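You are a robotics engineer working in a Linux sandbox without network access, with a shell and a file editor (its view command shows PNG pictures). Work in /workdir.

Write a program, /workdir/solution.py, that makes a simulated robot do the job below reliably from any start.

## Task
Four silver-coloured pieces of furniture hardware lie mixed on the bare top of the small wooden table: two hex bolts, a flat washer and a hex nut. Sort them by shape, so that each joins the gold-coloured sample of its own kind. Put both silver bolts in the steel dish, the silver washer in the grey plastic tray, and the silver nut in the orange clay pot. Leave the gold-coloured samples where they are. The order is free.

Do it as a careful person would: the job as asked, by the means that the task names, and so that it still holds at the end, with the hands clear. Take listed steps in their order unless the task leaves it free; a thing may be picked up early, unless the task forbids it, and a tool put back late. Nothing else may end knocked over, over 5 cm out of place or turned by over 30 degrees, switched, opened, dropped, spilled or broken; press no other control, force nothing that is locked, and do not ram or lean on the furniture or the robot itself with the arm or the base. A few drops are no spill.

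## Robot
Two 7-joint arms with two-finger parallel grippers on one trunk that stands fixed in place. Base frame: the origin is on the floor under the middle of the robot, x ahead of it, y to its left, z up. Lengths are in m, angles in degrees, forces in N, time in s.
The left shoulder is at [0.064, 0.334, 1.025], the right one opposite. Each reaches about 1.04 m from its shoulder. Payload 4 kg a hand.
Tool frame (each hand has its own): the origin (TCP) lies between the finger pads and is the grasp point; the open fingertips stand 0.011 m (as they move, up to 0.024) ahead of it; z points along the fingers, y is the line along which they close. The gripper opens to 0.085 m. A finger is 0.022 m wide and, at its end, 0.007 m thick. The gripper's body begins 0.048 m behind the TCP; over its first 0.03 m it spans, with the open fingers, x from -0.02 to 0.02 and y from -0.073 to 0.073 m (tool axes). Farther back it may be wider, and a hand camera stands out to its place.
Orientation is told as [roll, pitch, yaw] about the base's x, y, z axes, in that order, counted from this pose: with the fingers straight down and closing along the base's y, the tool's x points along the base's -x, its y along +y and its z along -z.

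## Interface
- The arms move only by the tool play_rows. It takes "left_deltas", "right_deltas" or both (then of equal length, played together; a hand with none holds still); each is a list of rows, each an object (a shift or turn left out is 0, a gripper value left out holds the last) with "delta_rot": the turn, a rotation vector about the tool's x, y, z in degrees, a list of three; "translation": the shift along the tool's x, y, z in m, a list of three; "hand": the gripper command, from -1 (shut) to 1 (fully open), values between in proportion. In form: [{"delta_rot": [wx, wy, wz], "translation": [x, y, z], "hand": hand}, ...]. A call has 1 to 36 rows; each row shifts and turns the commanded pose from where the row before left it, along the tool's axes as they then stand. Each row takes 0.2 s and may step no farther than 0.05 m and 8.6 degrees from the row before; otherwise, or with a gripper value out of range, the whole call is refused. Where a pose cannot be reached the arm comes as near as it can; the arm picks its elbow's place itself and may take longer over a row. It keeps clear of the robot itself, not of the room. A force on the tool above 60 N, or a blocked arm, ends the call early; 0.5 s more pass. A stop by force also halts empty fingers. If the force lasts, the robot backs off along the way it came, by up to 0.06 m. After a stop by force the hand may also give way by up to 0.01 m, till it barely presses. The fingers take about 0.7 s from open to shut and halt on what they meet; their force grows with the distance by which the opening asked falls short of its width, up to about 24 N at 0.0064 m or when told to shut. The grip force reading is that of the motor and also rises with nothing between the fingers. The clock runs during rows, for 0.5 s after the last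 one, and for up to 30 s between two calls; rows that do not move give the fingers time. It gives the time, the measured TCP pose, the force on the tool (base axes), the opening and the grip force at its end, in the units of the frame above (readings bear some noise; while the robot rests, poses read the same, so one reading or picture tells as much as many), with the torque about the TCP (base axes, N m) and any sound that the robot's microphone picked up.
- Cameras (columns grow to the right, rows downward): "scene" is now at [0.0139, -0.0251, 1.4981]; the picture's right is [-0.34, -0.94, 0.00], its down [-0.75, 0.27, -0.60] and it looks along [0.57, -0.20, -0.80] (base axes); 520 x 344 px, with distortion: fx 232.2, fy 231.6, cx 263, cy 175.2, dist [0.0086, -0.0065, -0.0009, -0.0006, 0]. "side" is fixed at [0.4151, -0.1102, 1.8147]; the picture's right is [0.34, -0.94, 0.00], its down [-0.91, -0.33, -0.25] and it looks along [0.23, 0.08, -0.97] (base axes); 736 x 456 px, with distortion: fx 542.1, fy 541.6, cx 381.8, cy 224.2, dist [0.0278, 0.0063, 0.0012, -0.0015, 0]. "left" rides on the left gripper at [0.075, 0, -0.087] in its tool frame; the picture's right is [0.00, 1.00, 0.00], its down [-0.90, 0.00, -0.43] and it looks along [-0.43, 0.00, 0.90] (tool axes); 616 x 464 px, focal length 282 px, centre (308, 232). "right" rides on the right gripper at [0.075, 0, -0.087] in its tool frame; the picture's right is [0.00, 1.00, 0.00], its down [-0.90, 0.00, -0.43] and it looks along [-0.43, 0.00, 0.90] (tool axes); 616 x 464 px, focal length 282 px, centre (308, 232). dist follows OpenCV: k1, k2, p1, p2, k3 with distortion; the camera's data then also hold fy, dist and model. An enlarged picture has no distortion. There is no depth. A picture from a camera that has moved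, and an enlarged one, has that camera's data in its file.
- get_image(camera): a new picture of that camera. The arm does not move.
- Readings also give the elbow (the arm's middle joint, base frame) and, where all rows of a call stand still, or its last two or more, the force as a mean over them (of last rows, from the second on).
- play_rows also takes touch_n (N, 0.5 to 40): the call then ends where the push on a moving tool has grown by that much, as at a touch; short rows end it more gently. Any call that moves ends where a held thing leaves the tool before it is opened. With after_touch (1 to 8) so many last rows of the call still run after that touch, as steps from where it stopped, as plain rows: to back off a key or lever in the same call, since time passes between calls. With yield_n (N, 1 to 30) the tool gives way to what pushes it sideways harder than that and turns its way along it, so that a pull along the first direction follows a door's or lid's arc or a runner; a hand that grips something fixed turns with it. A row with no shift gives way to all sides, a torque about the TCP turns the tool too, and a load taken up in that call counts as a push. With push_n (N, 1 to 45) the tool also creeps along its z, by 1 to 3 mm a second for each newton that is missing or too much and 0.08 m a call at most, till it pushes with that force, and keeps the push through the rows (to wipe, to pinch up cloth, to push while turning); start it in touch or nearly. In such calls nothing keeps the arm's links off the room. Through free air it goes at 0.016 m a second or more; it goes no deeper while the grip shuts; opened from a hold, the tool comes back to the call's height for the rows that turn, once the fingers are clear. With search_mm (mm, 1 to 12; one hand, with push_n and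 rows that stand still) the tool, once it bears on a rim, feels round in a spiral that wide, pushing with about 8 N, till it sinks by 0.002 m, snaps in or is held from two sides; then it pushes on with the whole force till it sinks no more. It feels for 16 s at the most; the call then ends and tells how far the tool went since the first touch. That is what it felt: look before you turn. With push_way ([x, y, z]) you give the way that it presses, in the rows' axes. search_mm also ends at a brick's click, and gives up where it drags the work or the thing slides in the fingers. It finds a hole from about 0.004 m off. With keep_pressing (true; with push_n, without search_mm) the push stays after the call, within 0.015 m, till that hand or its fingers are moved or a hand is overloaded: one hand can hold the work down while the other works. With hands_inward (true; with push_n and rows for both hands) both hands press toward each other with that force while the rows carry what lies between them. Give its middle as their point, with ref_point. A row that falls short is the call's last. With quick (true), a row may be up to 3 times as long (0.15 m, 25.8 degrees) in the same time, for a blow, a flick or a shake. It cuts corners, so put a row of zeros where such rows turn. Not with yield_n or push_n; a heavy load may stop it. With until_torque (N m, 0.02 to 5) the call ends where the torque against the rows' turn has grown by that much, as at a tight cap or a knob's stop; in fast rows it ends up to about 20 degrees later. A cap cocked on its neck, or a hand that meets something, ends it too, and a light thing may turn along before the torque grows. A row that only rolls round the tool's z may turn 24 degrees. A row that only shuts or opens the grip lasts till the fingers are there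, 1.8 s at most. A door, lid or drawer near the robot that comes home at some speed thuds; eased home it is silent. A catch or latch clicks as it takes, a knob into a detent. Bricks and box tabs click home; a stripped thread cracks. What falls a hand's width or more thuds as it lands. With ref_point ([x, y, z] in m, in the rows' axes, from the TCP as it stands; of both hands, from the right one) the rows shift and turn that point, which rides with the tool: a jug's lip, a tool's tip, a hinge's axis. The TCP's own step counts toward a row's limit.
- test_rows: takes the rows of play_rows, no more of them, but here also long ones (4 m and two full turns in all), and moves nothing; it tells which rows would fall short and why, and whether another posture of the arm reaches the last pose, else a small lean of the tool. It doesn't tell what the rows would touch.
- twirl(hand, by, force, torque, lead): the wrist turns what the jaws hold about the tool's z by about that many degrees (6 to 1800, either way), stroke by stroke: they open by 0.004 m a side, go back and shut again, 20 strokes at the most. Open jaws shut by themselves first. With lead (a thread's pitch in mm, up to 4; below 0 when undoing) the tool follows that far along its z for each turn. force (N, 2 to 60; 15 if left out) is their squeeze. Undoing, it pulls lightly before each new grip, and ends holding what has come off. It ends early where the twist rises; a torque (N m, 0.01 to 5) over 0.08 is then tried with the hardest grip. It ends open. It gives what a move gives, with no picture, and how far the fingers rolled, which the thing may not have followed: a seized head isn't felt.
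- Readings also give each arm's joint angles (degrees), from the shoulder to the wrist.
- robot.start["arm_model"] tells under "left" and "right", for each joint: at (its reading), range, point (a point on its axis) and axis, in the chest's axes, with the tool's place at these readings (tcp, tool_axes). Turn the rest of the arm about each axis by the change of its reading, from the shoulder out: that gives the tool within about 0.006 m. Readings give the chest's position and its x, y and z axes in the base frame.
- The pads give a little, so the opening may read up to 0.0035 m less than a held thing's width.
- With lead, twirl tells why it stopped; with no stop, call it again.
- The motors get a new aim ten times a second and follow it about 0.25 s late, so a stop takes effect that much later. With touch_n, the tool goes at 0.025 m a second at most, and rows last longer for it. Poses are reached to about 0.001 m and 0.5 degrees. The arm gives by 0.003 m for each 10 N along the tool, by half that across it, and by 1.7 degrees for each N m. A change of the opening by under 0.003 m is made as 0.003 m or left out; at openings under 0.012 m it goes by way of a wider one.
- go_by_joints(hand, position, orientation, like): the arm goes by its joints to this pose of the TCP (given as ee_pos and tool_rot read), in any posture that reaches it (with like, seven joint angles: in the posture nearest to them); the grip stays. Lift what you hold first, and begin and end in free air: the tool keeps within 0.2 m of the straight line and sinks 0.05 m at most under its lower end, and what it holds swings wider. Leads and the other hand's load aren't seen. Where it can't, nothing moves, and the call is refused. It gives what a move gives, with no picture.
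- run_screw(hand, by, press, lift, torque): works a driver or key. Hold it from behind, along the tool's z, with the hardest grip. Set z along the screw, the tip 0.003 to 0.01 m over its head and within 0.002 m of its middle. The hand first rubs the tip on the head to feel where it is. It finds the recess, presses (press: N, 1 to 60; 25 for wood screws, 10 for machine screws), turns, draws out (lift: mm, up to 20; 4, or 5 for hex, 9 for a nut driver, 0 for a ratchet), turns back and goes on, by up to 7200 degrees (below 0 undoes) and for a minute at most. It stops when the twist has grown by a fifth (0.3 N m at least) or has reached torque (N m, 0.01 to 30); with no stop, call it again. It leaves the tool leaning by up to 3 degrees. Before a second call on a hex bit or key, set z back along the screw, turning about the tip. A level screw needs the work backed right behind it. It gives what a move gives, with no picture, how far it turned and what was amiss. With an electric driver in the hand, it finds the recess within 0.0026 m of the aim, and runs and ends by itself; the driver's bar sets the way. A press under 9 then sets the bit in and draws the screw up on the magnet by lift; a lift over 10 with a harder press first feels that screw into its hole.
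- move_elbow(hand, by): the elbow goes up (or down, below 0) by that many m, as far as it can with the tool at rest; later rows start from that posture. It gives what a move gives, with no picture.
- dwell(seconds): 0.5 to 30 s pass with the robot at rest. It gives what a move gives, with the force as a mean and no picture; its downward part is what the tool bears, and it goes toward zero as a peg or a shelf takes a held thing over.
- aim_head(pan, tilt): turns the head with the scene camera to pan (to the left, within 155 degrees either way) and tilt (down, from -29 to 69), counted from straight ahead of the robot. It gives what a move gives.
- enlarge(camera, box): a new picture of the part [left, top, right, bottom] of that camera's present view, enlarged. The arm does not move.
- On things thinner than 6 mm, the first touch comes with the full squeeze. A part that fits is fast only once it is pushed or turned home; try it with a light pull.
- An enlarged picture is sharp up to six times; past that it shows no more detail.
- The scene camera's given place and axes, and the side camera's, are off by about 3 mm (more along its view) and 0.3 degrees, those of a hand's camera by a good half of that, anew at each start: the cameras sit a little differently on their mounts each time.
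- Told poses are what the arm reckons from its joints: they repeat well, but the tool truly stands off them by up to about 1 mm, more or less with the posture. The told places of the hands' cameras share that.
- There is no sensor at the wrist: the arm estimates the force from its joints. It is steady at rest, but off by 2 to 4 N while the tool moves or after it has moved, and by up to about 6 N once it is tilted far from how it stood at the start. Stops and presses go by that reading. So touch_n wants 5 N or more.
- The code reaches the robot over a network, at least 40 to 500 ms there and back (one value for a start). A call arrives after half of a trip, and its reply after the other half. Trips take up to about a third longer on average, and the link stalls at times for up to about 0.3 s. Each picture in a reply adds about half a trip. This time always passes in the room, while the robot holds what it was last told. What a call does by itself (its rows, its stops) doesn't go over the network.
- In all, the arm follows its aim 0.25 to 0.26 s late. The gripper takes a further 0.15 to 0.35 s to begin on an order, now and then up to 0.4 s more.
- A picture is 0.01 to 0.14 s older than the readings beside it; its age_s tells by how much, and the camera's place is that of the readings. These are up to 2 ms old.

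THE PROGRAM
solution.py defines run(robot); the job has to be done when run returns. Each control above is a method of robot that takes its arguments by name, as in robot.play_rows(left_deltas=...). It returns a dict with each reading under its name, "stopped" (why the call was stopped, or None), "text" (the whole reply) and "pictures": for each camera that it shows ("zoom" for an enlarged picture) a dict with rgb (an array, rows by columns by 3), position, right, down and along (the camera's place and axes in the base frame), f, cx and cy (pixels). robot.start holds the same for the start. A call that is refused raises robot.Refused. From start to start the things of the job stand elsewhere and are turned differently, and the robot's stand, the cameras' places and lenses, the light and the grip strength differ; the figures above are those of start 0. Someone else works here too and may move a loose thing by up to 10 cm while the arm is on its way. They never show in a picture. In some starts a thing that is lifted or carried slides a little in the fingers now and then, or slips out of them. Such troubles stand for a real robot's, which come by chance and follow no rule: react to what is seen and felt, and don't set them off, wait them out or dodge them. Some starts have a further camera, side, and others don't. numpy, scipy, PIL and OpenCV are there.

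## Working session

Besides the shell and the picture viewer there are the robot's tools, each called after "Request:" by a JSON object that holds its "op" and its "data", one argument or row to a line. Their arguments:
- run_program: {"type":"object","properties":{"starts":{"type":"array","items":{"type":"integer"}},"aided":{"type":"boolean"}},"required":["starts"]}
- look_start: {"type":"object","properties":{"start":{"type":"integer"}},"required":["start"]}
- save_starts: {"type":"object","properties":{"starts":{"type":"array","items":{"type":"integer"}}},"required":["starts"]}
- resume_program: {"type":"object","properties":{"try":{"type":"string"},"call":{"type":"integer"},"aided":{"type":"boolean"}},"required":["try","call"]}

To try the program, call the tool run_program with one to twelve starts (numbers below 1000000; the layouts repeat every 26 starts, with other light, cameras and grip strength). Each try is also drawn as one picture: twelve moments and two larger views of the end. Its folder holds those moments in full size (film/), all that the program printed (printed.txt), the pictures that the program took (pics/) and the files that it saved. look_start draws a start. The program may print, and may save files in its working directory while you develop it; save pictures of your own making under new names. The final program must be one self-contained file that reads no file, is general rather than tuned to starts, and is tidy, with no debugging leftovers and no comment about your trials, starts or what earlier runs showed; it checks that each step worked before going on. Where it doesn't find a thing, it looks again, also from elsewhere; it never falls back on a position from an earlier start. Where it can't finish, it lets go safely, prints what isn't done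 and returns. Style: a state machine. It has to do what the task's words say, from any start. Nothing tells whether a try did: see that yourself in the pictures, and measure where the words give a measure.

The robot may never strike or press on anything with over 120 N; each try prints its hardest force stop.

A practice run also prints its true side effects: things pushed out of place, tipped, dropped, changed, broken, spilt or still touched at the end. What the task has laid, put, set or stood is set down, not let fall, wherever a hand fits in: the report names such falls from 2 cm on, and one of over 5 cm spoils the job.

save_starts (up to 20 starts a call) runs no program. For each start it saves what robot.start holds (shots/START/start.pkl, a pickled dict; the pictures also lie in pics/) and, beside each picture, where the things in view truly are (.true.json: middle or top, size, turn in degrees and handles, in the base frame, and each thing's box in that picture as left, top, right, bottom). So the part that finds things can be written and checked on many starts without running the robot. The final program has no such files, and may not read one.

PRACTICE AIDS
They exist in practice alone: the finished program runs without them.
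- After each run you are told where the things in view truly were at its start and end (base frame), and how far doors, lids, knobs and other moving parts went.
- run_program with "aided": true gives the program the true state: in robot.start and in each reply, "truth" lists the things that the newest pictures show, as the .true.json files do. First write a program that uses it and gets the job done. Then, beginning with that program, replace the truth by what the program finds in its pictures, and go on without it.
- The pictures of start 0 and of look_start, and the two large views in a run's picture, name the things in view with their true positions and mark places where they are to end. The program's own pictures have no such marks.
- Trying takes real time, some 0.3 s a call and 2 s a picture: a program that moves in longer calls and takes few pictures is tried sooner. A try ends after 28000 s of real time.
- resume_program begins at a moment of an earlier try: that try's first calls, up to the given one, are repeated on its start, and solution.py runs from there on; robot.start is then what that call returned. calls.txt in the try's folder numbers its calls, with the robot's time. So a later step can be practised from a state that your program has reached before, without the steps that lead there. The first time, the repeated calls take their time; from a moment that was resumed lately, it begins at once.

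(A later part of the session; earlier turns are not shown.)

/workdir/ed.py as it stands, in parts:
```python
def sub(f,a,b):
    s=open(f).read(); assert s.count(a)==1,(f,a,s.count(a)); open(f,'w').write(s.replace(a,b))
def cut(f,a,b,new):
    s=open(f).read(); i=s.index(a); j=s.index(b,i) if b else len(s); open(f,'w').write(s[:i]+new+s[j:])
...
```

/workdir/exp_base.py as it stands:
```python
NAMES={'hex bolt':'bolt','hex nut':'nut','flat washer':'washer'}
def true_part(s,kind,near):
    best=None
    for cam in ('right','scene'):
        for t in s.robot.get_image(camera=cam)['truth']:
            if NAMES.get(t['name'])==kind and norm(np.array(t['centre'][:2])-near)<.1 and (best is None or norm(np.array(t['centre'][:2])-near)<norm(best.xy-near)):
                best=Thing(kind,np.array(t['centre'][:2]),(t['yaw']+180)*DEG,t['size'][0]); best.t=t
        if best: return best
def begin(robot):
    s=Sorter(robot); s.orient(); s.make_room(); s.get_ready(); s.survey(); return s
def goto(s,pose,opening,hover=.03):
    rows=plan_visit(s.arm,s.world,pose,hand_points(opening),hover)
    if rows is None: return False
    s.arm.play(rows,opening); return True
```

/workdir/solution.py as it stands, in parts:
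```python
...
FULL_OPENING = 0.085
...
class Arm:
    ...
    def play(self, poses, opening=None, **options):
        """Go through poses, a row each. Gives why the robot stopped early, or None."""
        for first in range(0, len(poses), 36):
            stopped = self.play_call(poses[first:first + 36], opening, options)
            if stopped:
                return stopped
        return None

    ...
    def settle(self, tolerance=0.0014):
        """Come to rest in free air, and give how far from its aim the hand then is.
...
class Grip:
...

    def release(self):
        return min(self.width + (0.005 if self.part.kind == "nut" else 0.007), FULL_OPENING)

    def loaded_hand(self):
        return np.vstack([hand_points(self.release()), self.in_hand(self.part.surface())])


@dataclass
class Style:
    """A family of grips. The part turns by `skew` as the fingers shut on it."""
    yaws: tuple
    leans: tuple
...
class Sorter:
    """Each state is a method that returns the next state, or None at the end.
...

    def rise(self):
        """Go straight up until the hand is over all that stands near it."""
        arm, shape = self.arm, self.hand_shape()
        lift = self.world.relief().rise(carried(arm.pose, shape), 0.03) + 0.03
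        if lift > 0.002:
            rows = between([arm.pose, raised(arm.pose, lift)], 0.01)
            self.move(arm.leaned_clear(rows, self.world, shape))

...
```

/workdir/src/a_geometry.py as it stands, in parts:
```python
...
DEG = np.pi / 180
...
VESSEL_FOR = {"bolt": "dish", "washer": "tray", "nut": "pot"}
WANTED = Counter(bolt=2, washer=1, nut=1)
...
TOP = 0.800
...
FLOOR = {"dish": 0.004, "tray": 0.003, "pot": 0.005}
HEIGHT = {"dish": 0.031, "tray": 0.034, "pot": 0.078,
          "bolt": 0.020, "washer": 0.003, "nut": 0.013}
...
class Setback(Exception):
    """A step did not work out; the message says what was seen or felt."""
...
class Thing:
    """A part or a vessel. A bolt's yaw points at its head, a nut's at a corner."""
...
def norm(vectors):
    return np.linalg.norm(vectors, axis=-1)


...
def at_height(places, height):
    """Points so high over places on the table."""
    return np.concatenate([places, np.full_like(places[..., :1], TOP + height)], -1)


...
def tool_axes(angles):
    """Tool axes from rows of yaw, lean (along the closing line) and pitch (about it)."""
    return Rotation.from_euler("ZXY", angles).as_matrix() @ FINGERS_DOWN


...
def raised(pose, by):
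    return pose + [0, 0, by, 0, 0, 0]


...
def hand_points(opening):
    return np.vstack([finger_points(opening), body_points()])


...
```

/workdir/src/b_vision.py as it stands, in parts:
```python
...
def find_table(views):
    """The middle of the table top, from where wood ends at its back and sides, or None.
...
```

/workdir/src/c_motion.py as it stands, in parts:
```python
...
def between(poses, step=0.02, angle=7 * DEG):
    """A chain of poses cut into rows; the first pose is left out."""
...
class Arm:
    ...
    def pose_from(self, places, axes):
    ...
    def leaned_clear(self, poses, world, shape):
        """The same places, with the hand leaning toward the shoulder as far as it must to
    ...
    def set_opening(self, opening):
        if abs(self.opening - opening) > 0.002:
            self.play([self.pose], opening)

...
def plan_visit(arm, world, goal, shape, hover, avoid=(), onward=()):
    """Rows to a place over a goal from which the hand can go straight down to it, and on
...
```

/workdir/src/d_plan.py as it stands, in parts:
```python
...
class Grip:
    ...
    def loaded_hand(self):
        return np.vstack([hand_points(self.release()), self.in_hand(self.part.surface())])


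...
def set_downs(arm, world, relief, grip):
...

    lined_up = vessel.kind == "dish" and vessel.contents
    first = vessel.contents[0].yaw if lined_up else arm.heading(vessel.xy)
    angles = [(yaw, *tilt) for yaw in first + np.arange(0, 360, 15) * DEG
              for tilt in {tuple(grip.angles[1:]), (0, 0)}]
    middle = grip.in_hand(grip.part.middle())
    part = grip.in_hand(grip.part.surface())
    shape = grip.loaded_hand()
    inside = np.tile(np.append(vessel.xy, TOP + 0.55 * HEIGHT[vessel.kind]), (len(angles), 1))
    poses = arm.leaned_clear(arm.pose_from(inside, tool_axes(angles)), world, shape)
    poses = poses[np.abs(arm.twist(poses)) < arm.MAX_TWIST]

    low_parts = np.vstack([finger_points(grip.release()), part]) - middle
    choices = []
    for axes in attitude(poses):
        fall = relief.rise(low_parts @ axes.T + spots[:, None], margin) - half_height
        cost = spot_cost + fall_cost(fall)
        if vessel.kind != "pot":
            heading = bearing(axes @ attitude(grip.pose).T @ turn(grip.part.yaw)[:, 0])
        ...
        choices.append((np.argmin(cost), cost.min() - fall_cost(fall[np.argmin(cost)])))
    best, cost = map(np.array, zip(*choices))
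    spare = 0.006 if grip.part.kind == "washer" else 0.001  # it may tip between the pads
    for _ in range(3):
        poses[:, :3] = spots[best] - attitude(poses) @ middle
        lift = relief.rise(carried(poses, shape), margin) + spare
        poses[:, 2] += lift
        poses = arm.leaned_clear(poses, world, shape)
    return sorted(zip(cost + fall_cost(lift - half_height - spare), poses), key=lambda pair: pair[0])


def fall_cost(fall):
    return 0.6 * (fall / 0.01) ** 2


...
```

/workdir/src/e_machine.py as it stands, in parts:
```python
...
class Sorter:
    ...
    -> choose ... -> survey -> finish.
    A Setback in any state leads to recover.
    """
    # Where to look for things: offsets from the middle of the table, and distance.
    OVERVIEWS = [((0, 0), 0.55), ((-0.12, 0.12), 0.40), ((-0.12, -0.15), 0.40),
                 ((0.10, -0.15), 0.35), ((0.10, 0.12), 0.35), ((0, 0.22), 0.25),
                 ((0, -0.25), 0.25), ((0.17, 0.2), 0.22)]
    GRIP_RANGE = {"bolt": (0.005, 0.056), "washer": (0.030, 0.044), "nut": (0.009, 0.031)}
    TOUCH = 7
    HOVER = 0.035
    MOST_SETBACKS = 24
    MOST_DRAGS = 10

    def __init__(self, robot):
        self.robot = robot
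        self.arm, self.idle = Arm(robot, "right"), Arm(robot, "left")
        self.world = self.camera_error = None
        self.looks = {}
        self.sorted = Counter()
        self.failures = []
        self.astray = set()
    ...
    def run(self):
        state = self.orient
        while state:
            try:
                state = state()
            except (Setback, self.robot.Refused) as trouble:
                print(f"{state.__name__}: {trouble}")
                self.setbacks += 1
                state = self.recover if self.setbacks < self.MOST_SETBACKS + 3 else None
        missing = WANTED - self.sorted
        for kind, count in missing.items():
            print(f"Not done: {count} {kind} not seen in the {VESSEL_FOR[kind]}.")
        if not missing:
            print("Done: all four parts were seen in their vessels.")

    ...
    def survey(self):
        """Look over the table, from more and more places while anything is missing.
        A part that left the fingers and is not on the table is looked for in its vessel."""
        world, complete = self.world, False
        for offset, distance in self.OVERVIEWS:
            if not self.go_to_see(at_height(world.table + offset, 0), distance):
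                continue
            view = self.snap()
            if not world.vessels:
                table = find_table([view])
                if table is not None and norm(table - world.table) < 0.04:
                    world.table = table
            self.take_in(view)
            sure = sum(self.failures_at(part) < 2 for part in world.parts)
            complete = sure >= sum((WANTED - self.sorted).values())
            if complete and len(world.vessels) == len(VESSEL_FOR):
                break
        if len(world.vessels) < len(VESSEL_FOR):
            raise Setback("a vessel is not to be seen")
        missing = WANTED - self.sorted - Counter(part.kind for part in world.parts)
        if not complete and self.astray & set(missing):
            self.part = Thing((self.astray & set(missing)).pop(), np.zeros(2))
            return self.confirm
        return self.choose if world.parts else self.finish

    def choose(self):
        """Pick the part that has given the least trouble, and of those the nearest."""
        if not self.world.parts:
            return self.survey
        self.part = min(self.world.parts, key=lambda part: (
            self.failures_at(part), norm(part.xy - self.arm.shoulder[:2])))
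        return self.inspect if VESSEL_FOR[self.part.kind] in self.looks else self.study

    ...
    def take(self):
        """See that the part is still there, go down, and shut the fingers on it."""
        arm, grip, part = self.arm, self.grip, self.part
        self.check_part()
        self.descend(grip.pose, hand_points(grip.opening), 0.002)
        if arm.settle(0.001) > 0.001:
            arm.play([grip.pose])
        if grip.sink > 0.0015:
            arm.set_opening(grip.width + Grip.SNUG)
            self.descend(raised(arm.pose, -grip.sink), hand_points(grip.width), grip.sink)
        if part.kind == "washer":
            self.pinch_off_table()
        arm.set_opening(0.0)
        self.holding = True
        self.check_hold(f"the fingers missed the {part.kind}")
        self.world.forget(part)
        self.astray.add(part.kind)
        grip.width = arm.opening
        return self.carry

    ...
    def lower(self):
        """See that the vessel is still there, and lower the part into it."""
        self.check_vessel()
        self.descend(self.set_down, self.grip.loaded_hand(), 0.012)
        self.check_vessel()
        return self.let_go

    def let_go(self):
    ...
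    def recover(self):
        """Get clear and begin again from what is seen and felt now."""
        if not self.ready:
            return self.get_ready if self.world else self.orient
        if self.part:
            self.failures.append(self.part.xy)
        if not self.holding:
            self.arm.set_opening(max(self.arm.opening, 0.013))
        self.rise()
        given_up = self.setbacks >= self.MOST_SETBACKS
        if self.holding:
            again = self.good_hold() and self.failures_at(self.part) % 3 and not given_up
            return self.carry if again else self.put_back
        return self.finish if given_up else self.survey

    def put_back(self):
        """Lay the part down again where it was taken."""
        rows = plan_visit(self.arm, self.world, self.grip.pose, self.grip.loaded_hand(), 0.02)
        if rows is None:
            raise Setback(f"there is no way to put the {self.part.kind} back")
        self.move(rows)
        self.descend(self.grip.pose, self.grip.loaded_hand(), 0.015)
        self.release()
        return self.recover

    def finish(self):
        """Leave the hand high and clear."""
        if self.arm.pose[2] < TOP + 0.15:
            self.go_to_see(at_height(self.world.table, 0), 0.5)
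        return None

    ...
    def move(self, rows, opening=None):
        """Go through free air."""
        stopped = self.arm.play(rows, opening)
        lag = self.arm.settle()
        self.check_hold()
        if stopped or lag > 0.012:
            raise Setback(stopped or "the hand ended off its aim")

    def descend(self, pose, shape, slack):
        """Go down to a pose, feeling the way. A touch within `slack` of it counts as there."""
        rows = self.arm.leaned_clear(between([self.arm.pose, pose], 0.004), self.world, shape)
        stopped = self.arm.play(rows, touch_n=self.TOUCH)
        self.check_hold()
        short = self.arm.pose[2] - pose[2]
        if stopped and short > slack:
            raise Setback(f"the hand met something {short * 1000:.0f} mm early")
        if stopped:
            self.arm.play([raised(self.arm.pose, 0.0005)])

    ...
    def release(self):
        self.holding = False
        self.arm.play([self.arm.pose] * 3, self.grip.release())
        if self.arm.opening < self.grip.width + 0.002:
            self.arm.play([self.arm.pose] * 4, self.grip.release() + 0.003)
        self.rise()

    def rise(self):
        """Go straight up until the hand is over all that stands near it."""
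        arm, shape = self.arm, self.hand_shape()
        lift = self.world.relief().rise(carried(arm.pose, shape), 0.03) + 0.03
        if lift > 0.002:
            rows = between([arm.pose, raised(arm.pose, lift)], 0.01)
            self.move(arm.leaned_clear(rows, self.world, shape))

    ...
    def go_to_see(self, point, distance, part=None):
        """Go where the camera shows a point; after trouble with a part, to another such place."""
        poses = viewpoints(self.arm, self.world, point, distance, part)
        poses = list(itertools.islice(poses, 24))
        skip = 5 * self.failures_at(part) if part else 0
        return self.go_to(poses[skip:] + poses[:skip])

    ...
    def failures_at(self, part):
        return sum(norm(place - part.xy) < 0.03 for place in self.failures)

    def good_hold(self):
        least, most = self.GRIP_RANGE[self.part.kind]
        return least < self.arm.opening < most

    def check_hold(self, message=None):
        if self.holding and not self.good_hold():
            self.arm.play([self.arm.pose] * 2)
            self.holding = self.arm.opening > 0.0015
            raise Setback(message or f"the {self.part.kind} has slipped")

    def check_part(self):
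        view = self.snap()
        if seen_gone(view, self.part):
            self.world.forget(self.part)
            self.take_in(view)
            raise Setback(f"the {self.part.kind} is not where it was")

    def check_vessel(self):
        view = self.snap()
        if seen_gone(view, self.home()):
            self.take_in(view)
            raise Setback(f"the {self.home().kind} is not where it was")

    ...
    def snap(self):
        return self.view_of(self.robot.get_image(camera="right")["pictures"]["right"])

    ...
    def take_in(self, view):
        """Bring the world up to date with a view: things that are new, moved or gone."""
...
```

```bash
cd /workdir && rm -rf src_bak3 && cp -r src src_bak3 && cat ed.py build.py && python3 build.py && awk 'length>100{print FILENAME": "FNR": "length}' solution.py; python3 -m pyflakes solution.py 2>&1 | head; python3 - <<'E'
import re,ast
s=open('/workdir/solution.py').read()
t=ast.parse(s)
names=set()
for n in ast.walk(t):
    if isinstance(n,(ast.FunctionDef,ast.ClassDef)): names.add(n.name)
    if isinstance(n,ast.Name) and n.id.isupper(): names.add(n.id)
print([n for n in names if len(re.findall(r'\b'+n+r'\b',s))<2])
E
```

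```text
def sub(f,a,b):
    s=open(f).read(); assert s.count(a)==1,(f,a,s.count(a)); open(f,'w').write(s.replace(a,b))
def cut(f,a,b,new):
    s=open(f).read(); i=s.index(a); j=s.index(b,i) if b else len(s); open(f,'w').write(s[:i]+new+s[j:])
G,V,M,P,S=['src/%s.py'%n for n in ('a_geometry','b_vision','c_motion','d_plan','e_machine')]
import sys
parts=[open(f'/workdir/src/{n}.py').read().strip('\n') for n in ('a_geometry','b_vision','c_motion','d_plan','e_machine')]
s='\n\n\n'.join(parts)+'\n'
if 'dev' in sys.argv: s+=open('/workdir/dev.txt').read()
open('/workdir/solution.py','w').write(s); compile(s,'solution.py','exec'); print(len(s.splitlines()),'lines')
1670 lines
solution.py: 1157: 101
python3.13: No module named pyflakes
[]
```

```bash
cd /workdir && cat > e30.py <<'E'
from ed import *
sub(P,'''    inside = np.tile(np.append(vessel.xy, TOP + 0.55 * HEIGHT[vessel.kind]), (len(angles), 1))
    poses = arm.leaned_clear(arm.pose_from(inside, tool_axes(angles)), world, shape)
''','''    halfway = np.tile(at_height(vessel.xy, 0.55 * HEIGHT[vessel.kind]), (len(angles), 1))
    poses = arm.leaned_clear(arm.pose_from(halfway, tool_axes(angles)), world, shape)
''')
sub(P,'''    return sorted(zip(cost + fall_cost(lift - half_height - spare), poses), key=lambda pair: pair[0])
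''','''    cost += fall_cost(lift - half_height - spare)
    return sorted(zip(cost, poses), key=lambda pair: pair[0])
''')
cut(S,'''        world, complete = self.world, False
''','''    def choose(self):''','''        world, left, sure = self.world, WANTED - self.sorted, 0
        for offset, distance in self.OVERVIEWS:
            if not self.go_to_see(at_height(world.table + offset, 0), distance):
                continue
            view = self.snap()
            if not world.vessels:
                table = find_table([view])
                if table is not None and norm(table - world.table) < 0.04:
                    world.table = table
            self.take_in(view)
            sure = sum(self.failures_at(part) < 2 for part in world.parts)
            if sure >= left.total() and len(world.vessels) == len(VESSEL_FOR):
                return self.choose if sure else self.finish
        if len(world.vessels) < len(VESSEL_FOR):
            raise Setback("a vessel is not to be seen")
        lost = self.astray & set(left - Counter(part.kind for part in world.parts))
        if lost:
            self.part = Thing(lost.pop(), np.zeros(2))
            return self.confirm
        return self.choose if world.parts else self.finish

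''')
sub(S,"world, left, sure = self.world, WANTED - self.sorted, 0","world, left = self.world, WANTED - self.sorted")
cut(S,'''    def put_back(self):''','''    def finish(self):''','''    def put_back(self):
        """Lay the part down again where it was taken or, failing that, on what is below."""
        arm, place, shape = self.arm, self.grip.pose, self.grip.loaded_hand()
        rows = plan_visit(arm, self.world, place, shape, 0.02)
        if rows is not None and self.setbacks <= self.MOST_SETBACKS:
            self.move(rows)
            self.descend(place, shape, 0.015)
        else:
            self.descend(raised(arm.pose, place[2] - arm.pose[2]), shape, np.inf)
        self.release()
        return self.recover

''')
sub(S,'''        if not self.holding:
            self.arm.set_opening(max(self.arm.opening, 0.013))
        self.rise()
        given_up = self.setbacks >= self.MOST_SETBACKS
        if self.holding:
            again = self.good_hold() and self.failures_at(self.part) % 3 and not given_up
            return self.carry if again else self.put_back
        return self.finish if given_up else self.survey
''','''        given_up = self.setbacks >= self.MOST_SETBACKS
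        if not self.holding:
            self.arm.set_opening(max(self.arm.opening, 0.013))
            self.rise()
            return self.finish if given_up else self.survey
        if given_up or not self.good_hold() or self.failures_at(self.part) % 3 == 0:
            return self.put_back
        self.rise()
        return self.carry
''')
sub(S,'''    MOST_SETBACKS = 24
''','''    MOST_SETBACKS = 24
    TRIES_TO_GET_CLEAR = 4
''')
sub(S,'''        state = self.orient
        while state:
''','''        state = self.orient
        while state and self.setbacks < self.MOST_SETBACKS + self.TRIES_TO_GET_CLEAR:
''')
sub(S,"state = self.recover if self.setbacks < self.MOST_SETBACKS + 3 else None","state = self.recover")
E
python3 e30.py && grep -n "def check_hold" -A7 src/e_machine.py
```

```text
378:    def check_hold(self, message=None):
379-        if self.holding and not self.good_hold():
380-            self.arm.play([self.arm.pose] * 2)
381-            self.holding = self.arm.opening > 0.0015
382-            raise Setback(message or f"the {self.part.kind} has slipped")
383-
384-    def check_part(self):
385-        view = self.snap()
```

```bash
cd /workdir && cat > e31.py <<'E'
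from ed import *
cut(S,'''    def check_hold(self, message=None):''','''    def check_part(self):''','''    def check_hold(self):
        if not self.good_hold():
            raise Setback(f"the {self.part.kind} is not properly between the fingers")

''')
sub(S,'''        self.check_hold(f"the fingers missed the {part.kind}")
''','''        self.check_hold()
''')
sub(S,'''        lag = self.arm.settle()
        self.check_hold()
''','''        lag = self.arm.settle()
''')
sub(S,'''touch_n=self.TOUCH)
        self.check_hold()
''','''touch_n=self.TOUCH)
''')
sub(S,'''                self.move(rows)
                return self.lower
''','''                self.move(rows)
                self.check_hold()
                return self.lower
''')
sub(S,'''self.grip.loaded_hand(), 0.012)
        self.check_vessel()
''','''self.grip.loaded_hand(), 0.012)
        self.check_hold()
        self.check_vessel()
''')
sub(S,'''        given_up = self.setbacks >= self.MOST_SETBACKS
        if not self.holding:
''','''        given_up = self.setbacks >= self.MOST_SETBACKS
        if self.holding:
            self.arm.play([self.arm.pose] * 2)
            self.holding = self.arm.opening > self.EMPTY
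        if not self.holding:
''')
sub(S,'''    TOUCH = 7
''','''    EMPTY = 0.0015
    TOUCH = 7
''')
E
grep -c "TRIES_TO_GET_CLEAR" src/e_machine.py; python3 e31.py && python3 build.py && sed -n '/def survey/,/def choose/p;/def take/,/def finish/p' solution.py
```

```text
2
1676 lines
    def survey(self):
        """Look over the table, from more and more places while anything is missing.
        A part that left the fingers and is not on the table is looked for in its vessel."""
        world, left = self.world, WANTED - self.sorted
        for offset, distance in self.OVERVIEWS:
            if not self.go_to_see(at_height(world.table + offset, 0), distance):
                continue
            view = self.snap()
            if not world.vessels:
                table = find_table([view])
                if table is not None and norm(table - world.table) < 0.04:
                    world.table = table
            self.take_in(view)
            sure = sum(self.failures_at(part) < 2 for part in world.parts)
            if sure >= left.total() and len(world.vessels) == len(VESSEL_FOR):
                return self.choose if sure else self.finish
        if len(world.vessels) < len(VESSEL_FOR):
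            raise Setback("a vessel is not to be seen")
        lost = self.astray & set(left - Counter(part.kind for part in world.parts))
        if lost:
            self.part = Thing(lost.pop(), np.zeros(2))
            return self.confirm
        return self.choose if world.parts else self.finish

    def choose(self):
    def take(self):
        """See that the part is still there, go down, and shut the fingers on it."""
        arm, grip, part = self.arm, self.grip, self.part
        self.check_part()
        self.descend(grip.pose, hand_points(grip.opening), 0.002)
        if arm.settle(0.001) > 0.001:
            arm.play([grip.pose])
        if grip.sink > 0.0015:
            arm.set_opening(grip.width + Grip.SNUG)
            self.descend(raised(arm.pose, -grip.sink), hand_points(grip.width), grip.sink)
        if part.kind == "washer":
            self.pinch_off_table()
        arm.set_opening(0.0)
        self.holding = True
        self.check_hold()
        self.world.forget(part)
        self.astray.add(part.kind)
        grip.width = arm.opening
        return self.carry

    def carry(self):
        """Carry the part, low and round the other vessels, to just over its set-down."""
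        arm, world, grip = self.arm, self.world, self.grip
        vessel = world.vessels[VESSEL_FOR[grip.part.kind]]
        others = [other for other in world.vessels.values() if other is not vessel]
        for _, pose in set_downs(arm, world, world.relief(), grip)[:20]:
            rows = plan_visit(arm, world, pose, grip.loaded_hand(), 0.01, others)
            if rows is not None:
                self.set_down = pose
                self.move(rows)
                self.check_hold()
                return self.lower
        raise Setback(f"there is no way to the {vessel.kind}")

    def lower(self):
        """See that the vessel is still there, and lower the part into it."""
        self.check_vessel()
        self.descend(self.set_down, self.grip.loaded_hand(), 0.012)
        self.check_hold()
        self.check_vessel()
        return self.let_go

    def let_go(self):
        self.release()
        return self.confirm

    def confirm(self):
        """See that the part has joined its sample."""
        kind, vessel = self.part.kind, self.home()
        look = self.look_into(vessel)
        newcomer = find_newcomer(self.looks[vessel.kind], look, kind)
        self.astray.discard(kind)
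        if newcomer is None:
            raise Setback(f"the {kind} is not to be seen in the {vessel.kind}")
        self.looks[vessel.kind] = look
        vessel.contents.append(newcomer)
        self.sorted[kind] += 1
        print(f"A {kind} is in the {vessel.kind}.")
        return self.choose

    def recover(self):
        """Get clear and begin again from what is seen and felt now."""
        if not self.ready:
            return self.get_ready if self.world else self.orient
        if self.part:
            self.failures.append(self.part.xy)
        given_up = self.setbacks >= self.MOST_SETBACKS
        if self.holding:
            self.arm.play([self.arm.pose] * 2)
            self.holding = self.arm.opening > self.EMPTY
        if not self.holding:
            self.arm.set_opening(max(self.arm.opening, 0.013))
            self.rise()
            return self.finish if given_up else self.survey
        if given_up or not self.good_hold() or self.failures_at(self.part) % 3 == 0:
            return self.put_back
        self.rise()
        return self.carry

    def put_back(self):
        """Lay the part down again where it was taken or, failing that, on what is below."""
        arm, place, shape = self.arm, self.grip.pose, self.grip.loaded_hand()
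        rows = plan_visit(arm, self.world, place, shape, 0.02)
        if rows is not None and self.setbacks <= self.MOST_SETBACKS:
            self.move(rows)
            self.descend(place, shape, 0.015)
        else:
            self.descend(raised(arm.pose, place[2] - arm.pose[2]), shape, np.inf)
        self.release()
        return self.recover

    def finish(self):
    def take_in(self, view):
        """Bring the world up to date with a view: things that are new, moved or gone."""
        world = self.world
        for vessel in find_vessels(view, world):
            known = world.vessels.setdefault(vessel.kind, vessel)
            if norm(known.xy - vessel.xy) > 0.015:
                known.move_to(vessel)
        seen = find_parts(view, world)
        kept = [part for part in world.parts
                if nearest_to(part, seen, 0.015) or share_in_sight(view.eye, world, part) < 1
                or np.isnan(view.grey(surroundings(part), 0.01)).any()]
        kept = [part for part in kept if world.is_bare(part.xy)]
        world.parts = kept + [part for part in seen if not nearest_to(part, kept, 0.025)]

    def look_into(self, vessel):
        """A close look at a vessel, from the same pose as last time if it hasn't moved."""
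        last = self.looks.get(vessel.kind)
        unmoved = last and norm(last.vessel.xy - vessel.xy) < 0.015
        if not (unmoved and self.go_to([last.pose]) or self.go_to_see(vessel.middle(), 0.25)):
            raise Setback(f"there is no way to look into the {vessel.kind}")
        wide = self.snap()
        self.take_in(wide)
        view = self.close_up(wide, vessel)
        seen = fit(view, vessel, 0.012, 4 * DEG if vessel.kind == "tray" else 0.0)
        if seen is None:
            raise Setback(f"the {vessel.kind} is not where it was")
        vessel.move_to(seen)
        return Look(self.arm.pose, view, seen)


def nearest_to(thing, others, within):
    near = [other for other in others if norm(other.xy - thing.xy) < within]
    return min(near, key=lambda other: norm(other.xy - thing.xy), default=None)


def run(robot):
    Sorter(robot).run()
```

```bash
cd /workdir && cat mkexp.py; ls exp*.py
```

```text
import sys,subprocess
subprocess.run(['python3','build.py'])
open('solution.py','a').write('\n'+open('exp_base.py').read()+'\n'+open(sys.argv[1]).read())
compile(open('solution.py').read(),'s','exec')
exp1.py
exp2.py
exp3.py
exp_base.py
```

```bash
cd /workdir && cat > e32.py <<'E'
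from ed import *
cut(S,'''    def release(self):''','''    def rise(self):''','''    def release(self):
        """Open just enough to free the part, and go up."""
        arm, grip = self.arm, self.grip
        self.holding = False
        grip.width = max(grip.width, arm.opening)
        arm.play([arm.pose] * 3, grip.release())
        if arm.opening < grip.width + 0.002:
            arm.play([arm.pose] * 4, min(grip.release() + 0.003, FULL_OPENING))
        self.rise()

''')
E
python3 e32.py && python3 build.py && cat >> solution.py <<'E'


def _fail(self):
    raise Setback("injected fault")
_fail.__name__ = "lower"
Sorter.lower = _fail
Sorter.MOST_SETBACKS = 5
E
tail -8 solution.py
```

```text
1679 lines
    Sorter(robot).run()


def _fail(self):
    raise Setback("injected fault")
_fail.__name__ = "lower"
Sorter.lower = _fail
Sorter.MOST_SETBACKS = 5
```

Request:
{"op": "run_program", "data": {
  "starts": [17],
  "aided": true
}}

```text
start 17: the program ran to its end; ended at 162 s after 70 calls; force stops 0; side effects: washer was dropped, not set down; flat washer was let fall 6 cm into its place; picture: runs/018_start17/film.png
truly, at the start (base frame, m): hex bolt middle [0.629, 0.166, 0.81], turned -43.0 degrees; steel parts dish middle [0.834, -0.03, 0.816], turned -90.0 degrees; hex bolt middle [0.691, -0.189, 0.808], turned -178.0 degrees; flat washer middle [0.6, -0.127, 0.801], turned 36.0 degrees; mini paint tray middle [0.864, -0.24, 0.817], turned -90.0 degrees; hex nut middle [0.623, -0.003, 0.806], turned 169.0 degrees; clay pot middle [0.834, 0.11, 0.839], turned -90.0 degrees; furnace service switch middle [0.262, 0.315, 0.865], turned to 25.0 degrees (shut -25.0, open 25.0); furnace mode dial middle [0.3, 0.46, 0.86], turned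 to 0.0 degrees (shut 0.0, open 120.0)
truly, at the end (base frame, m): hex bolt middle [0.629, 0.166, 0.81], turned -43.0 degrees; steel parts dish middle [0.834, -0.03, 0.816], turned -90.0 degrees; hex bolt middle [0.692, -0.187, 0.808], turned -179.0 degrees; flat washer middle [0.854, -0.221, 0.804], turned -63.0 degrees; mini paint tray middle [0.864, -0.24, 0.817], turned -90.0 degrees; hex nut middle [0.623, -0.003, 0.806], turned 169.0 degrees; clay pot middle [0.834, 0.11, 0.839], turned -90.0 degrees; gas alarm test key middle [0.962, -0.08, 1.23], slid to -0.0 (shut 0.0, open 0.004); hex bolt middle [0.834, -0.03, 0.814], turned -90.0 degrees
truly, parts that move: furnace service switch turns from -25 (shut) to 25 (open) degrees: 25 at the start, 25 to 25 on the way, 25 at the end; furnace mode dial turns from 0 (shut) to 120 (open) degrees: 0 at the start, 0 to 0 on the way, 0 at the end; gas alarm test key slides from 0 (shut) to 4 (open) mm: -0 at the start, -0 to -0 on the way, -0 at the end
take: the washer is not where it was
lower: injected fault
recover: stopped in row 5 (right hand): the held thing left the tool; the commanded pose is now the measured one
A washer is in the tray.
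lower: injected fault
lower: injected fault
Not done: 2 bolt not seen in the dish.
Not done: 1 nut not seen in the pot.
```

```bash
cd /workdir && python3 build.py && grep -H -i "slipped\|left the tool\|not where" runs/*/printed.txt | cut -c1-120; echo; cat runs/018_start17/calls.txt | cut -c1-150 | sed -n 15,50p
```

```text
1679 lines
runs/006_start0/printed.txt:lower: the washer has slipped
runs/006_start0/printed.txt:recover: stopped in row 3 (right hand): the held thing left the tool; the commanded pose is 
runs/006_start0/printed.txt:inspect: the bolt is not where it was
runs/006_start0/printed.txt:inspect: the bolt is not where it was
runs/006_start0/printed.txt:inspect: the bolt is not where it was
runs/006_start0/printed.txt:inspect: the bolt is not where it was
runs/006_start0/printed.txt:inspect: the bolt is not where it was
runs/006_start0/printed.txt:inspect: the bolt is not where it was
runs/006_start0/printed.txt:inspect: the bolt is not where it was
runs/006_start0/printed.txt:inspect: the bolt is not where it was
runs/006_start0/printed.txt:inspect: the bolt is not where it was
runs/006_start0/printed.txt:inspect: the bolt is not where it was
runs/006_start0/printed.txt:inspect: the bolt is not where it was
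runs/006_start0/printed.txt:inspect: the bolt is not where it was
runs/006_start0/printed.txt:inspect: the bolt is not where it was
runs/006_start0/printed.txt:inspect: the bolt is not where it was
runs/006_start0/printed.txt:inspect: the bolt is not where it was
runs/006_start0/printed.txt:inspect: the bolt is not where it was
runs/006_start0/printed.txt:inspect: the bolt is not where it was
runs/006_start0/printed.txt:inspect: the bolt is not where it was
runs/006_start0/printed.txt:inspect: the bolt is not where it was
runs/006_start0/printed.txt:inspect: the bolt is not where it was
runs/007_start16/printed.txt:study: the dish is not where it was
runs/007_start16/printed.txt:study: the dish is not where it was
runs/007_start16/printed.txt:study: the dish is not where it was
runs/007_start16/printed.txt:take: the nut is not where it was
runs/007_start16/printed.txt:study: the dish is not where it was
runs/007_start16/printed.txt:study: the dish is not where it was
runs/007_start16/printed.txt:study: the dish is not where it was
runs/007_start16/printed.txt:study: the dish is not where it was
runs/007_start16/printed.txt:study: the dish is not where it was
runs/007_start16/printed.txt:study: the dish is not where it was
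runs/007_start16/printed.txt:study: the dish is not where it was
runs/007_start16/printed.txt:study: the dish is not where it was
runs/007_start16/printed.txt:study: the dish is not where it was
runs/007_start16/printed.txt:study: the dish is not where it was
runs/007_start7/printed.txt:study: the dish is not where it was
runs/007_start7/printed.txt:take: the bolt is not where it was
runs/007_start7/printed.txt:confirm: the dish is not where it was
runs/007_start7/printed.txt:confirm: the dish is not where it was
runs/008_start19/printed.txt:carry: the nut has slipped
runs/008_start19/printed.txt:carry: the washer has slipped
runs/008_start19/printed.txt:recover: the washer has slipped
runs/008_start3/printed.txt:carry: the bolt has slipped
runs/008_start4/printed.txt:carry: the washer has slipped
runs/013_start13/printed.txt:carry: the washer has slipped
runs/013_start13/printed.txt:recover: the washer has slipped
runs/013_start19/printed.txt:take: the bolt is not where it was
runs/013_start19/printed.txt:carry: the bolt has slipped
runs/013_start19/printed.txt:carry: the washer has slipped
runs/013_start20/printed.txt:take: the washer is not where it was
runs/013_start3/printed.txt:take: the bolt is not where it was
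runs/015_start11/printed.txt:take: the nut is not where it was
runs/015_start12/printed.txt:carry: the washer has slipped
runs/015_start12/printed.txt:recover: the washer has slipped
runs/015_start12/printed.txt:carry: the washer has slipped
runs/015_start8/printed.txt:take: the bolt is not where it was
runs/015_start8/printed.txt:carry: the bolt has slipped
runs/015_start8/printed.txt:carry: the washer has slipped
runs/015_start8/printed.txt:recover: the washer has slipped
runs/015_start8/printed.txt:carry: the bolt has slipped
runs/015_start8/printed.txt:carry: the bolt has slipped
runs/017_start15/printed.txt:carry: the washer has slipped
runs/017_start9/printed.txt:carry: the washer has slipped
runs/017_start9/printed.txt:carry: the nut has slipped
runs/017_start9/printed.txt:carry: the bolt has slipped
runs/018_start17/printed.txt:take: the washer is not where it was
runs/018_start17/printed.txt:recover: stopped in row 5 (right hand): the held thing left the tool; the commanded pose is

15 42.2 s get_image
16 47.7 s play_rows
17 47.9 s get_image
18 48.4 s enlarge
19 52.5 s play_rows
20 52.6 s get_image
21 55.2 s play_rows
22 57.7 s play_rows
23 58.5 s play_rows
24 60.0 s play_rows
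25 61.4 s play_rows
26 66.2 s play_rows
27 67.2 s play_rows
28 69.2 s play_rows
29 70.2 s play_rows
30 71.5 s play_rows
31 76.9 s play_rows
32 77.1 s get_image
33 81.0 s play_rows
34 81.1 s get_image
35 85.3 s play_rows
36 85.5 s get_image
37 89.4 s play_rows
38 89.6 s get_image
39 93.6 s play_rows
40 93.8 s get_image
41 97.2 s play_rows
42 97.4 s get_image
43 104.2 s play_rows
44 104.4 s get_image
45 111.2 s play_rows
46 111.4 s get_image
47 117.0 s play_rows
48 118.6 s play_rows
49 118.7 s get_image
50 119.3 s enlarge
```

```bash
cd /workdir; cat exp_base.py exp3.py
```

```text
NAMES={'hex bolt':'bolt','hex nut':'nut','flat washer':'washer'}
def true_part(s,kind,near):
    best=None
    for cam in ('right','scene'):
        for t in s.robot.get_image(camera=cam)['truth']:
            if NAMES.get(t['name'])==kind and norm(np.array(t['centre'][:2])-near)<.1 and (best is None or norm(np.array(t['centre'][:2])-near)<norm(best.xy-near)):
                best=Thing(kind,np.array(t['centre'][:2]),(t['yaw']+180)*DEG,t['size'][0]); best.t=t
        if best: return best
def begin(robot):
    s=Sorter(robot); s.orient(); s.make_room(); s.get_ready(); s.survey(); return s
def goto(s,pose,opening,hover=.03):
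    rows=plan_visit(s.arm,s.world,pose,hand_points(opening),hover)
    if rows is None: return False
    s.arm.play(rows,opening); return True
def run(robot):
    s=begin(robot); arm=s.arm
    pc=arm.play_call
    def logged(poses,opening,options):
        r=pc(poses,opening,options)
        print(len(poses),options or '',((arm.measured-arm.pose)*[1e3,1e3,1e3,57,57,57]).round(1),'z%.4f'%arm.measured[2],r or ''); return r
    arm.play_call=logged
    s.looks={k:None for k in FLOOR}
    s.part=max(s.world.parts,key=lambda p:p.xy[1])
    st=s.inspect
    for _ in range(6):
        print(st.__name__)
        try: st=st()
        except Setback as e: print(e); s.part.xy=s.part.xy+(s.slide[1]-s.slide[0])[:2]; s.rise(); st=s.inspect
```

```bash
cd /workdir && cat > e33.py <<'E'
from ed import *
sub(S,'''        if given_up or not self.good_hold() or self.failures_at(self.part) % 3 == 0:
            return self.put_back
        self.rise()
        return self.carry
''','''        again = self.good_hold() and self.failures_at(self.part) % 3 and not given_up
        return self.carry if again else self.put_back
''')
E
python3 e33.py
cat > exp4.py <<'E'
def run(robot):
    s=begin(robot); arm=s.arm
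    s.looks={k:None for k in FLOOR}
    T={}
    note=arm.note
    def n2(r): T['t']=r['t']; T['f']=r['right_finger_force']; note(r)
    arm.note=n2
    for kind in ('washer','nut','washer'):
      try:
        s.part=[p for p in s.world.parts if p.kind==kind][0]
        st=s.inspect
        while st!=s.carry: st=st()
        p=arm.pose; t0=T['t']; ops=[arm.opening]
        def pic():
            return s.robot.enlarge(camera='right',box=[228,260,388,380])['pictures']['zoom']['rgb']
        arm.play(between([p,raised(p,.012)],.015)); pics=[pic()]
        for k in range(4):
            a=raised(p,.012); b=raised(p,.04)+[0,0,0,0,0,.3]
            r=arm.play(between([arm.pose,*[b,b+[.02,0,0,0,0,0],a]*5],.02)); ops.append(arm.opening); pics.append(pic())
            if r: break
        cv2.imwrite('%s_%d.jpg'%(kind,t0),np.hstack(pics)[::2,::2,::-1])
        print(kind,'tilt %.0f'%(norm(p[3:5])/DEG),'held %.1f s'%(T['t']-t0),'F',T['f'],np.round(np.array(ops)*1e3,1),(r or 'kept')[:70])
        if not r:
            s.descend(p,hand_points(arm.opening),.02)
        s.release(); s.survey()
      except Setback as e:
        print(kind,e); s.holding=False; arm.set_opening(.06); s.rise(); s.survey()
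E
python3 mkexp.py exp4.py
```

```text
1677 lines
```

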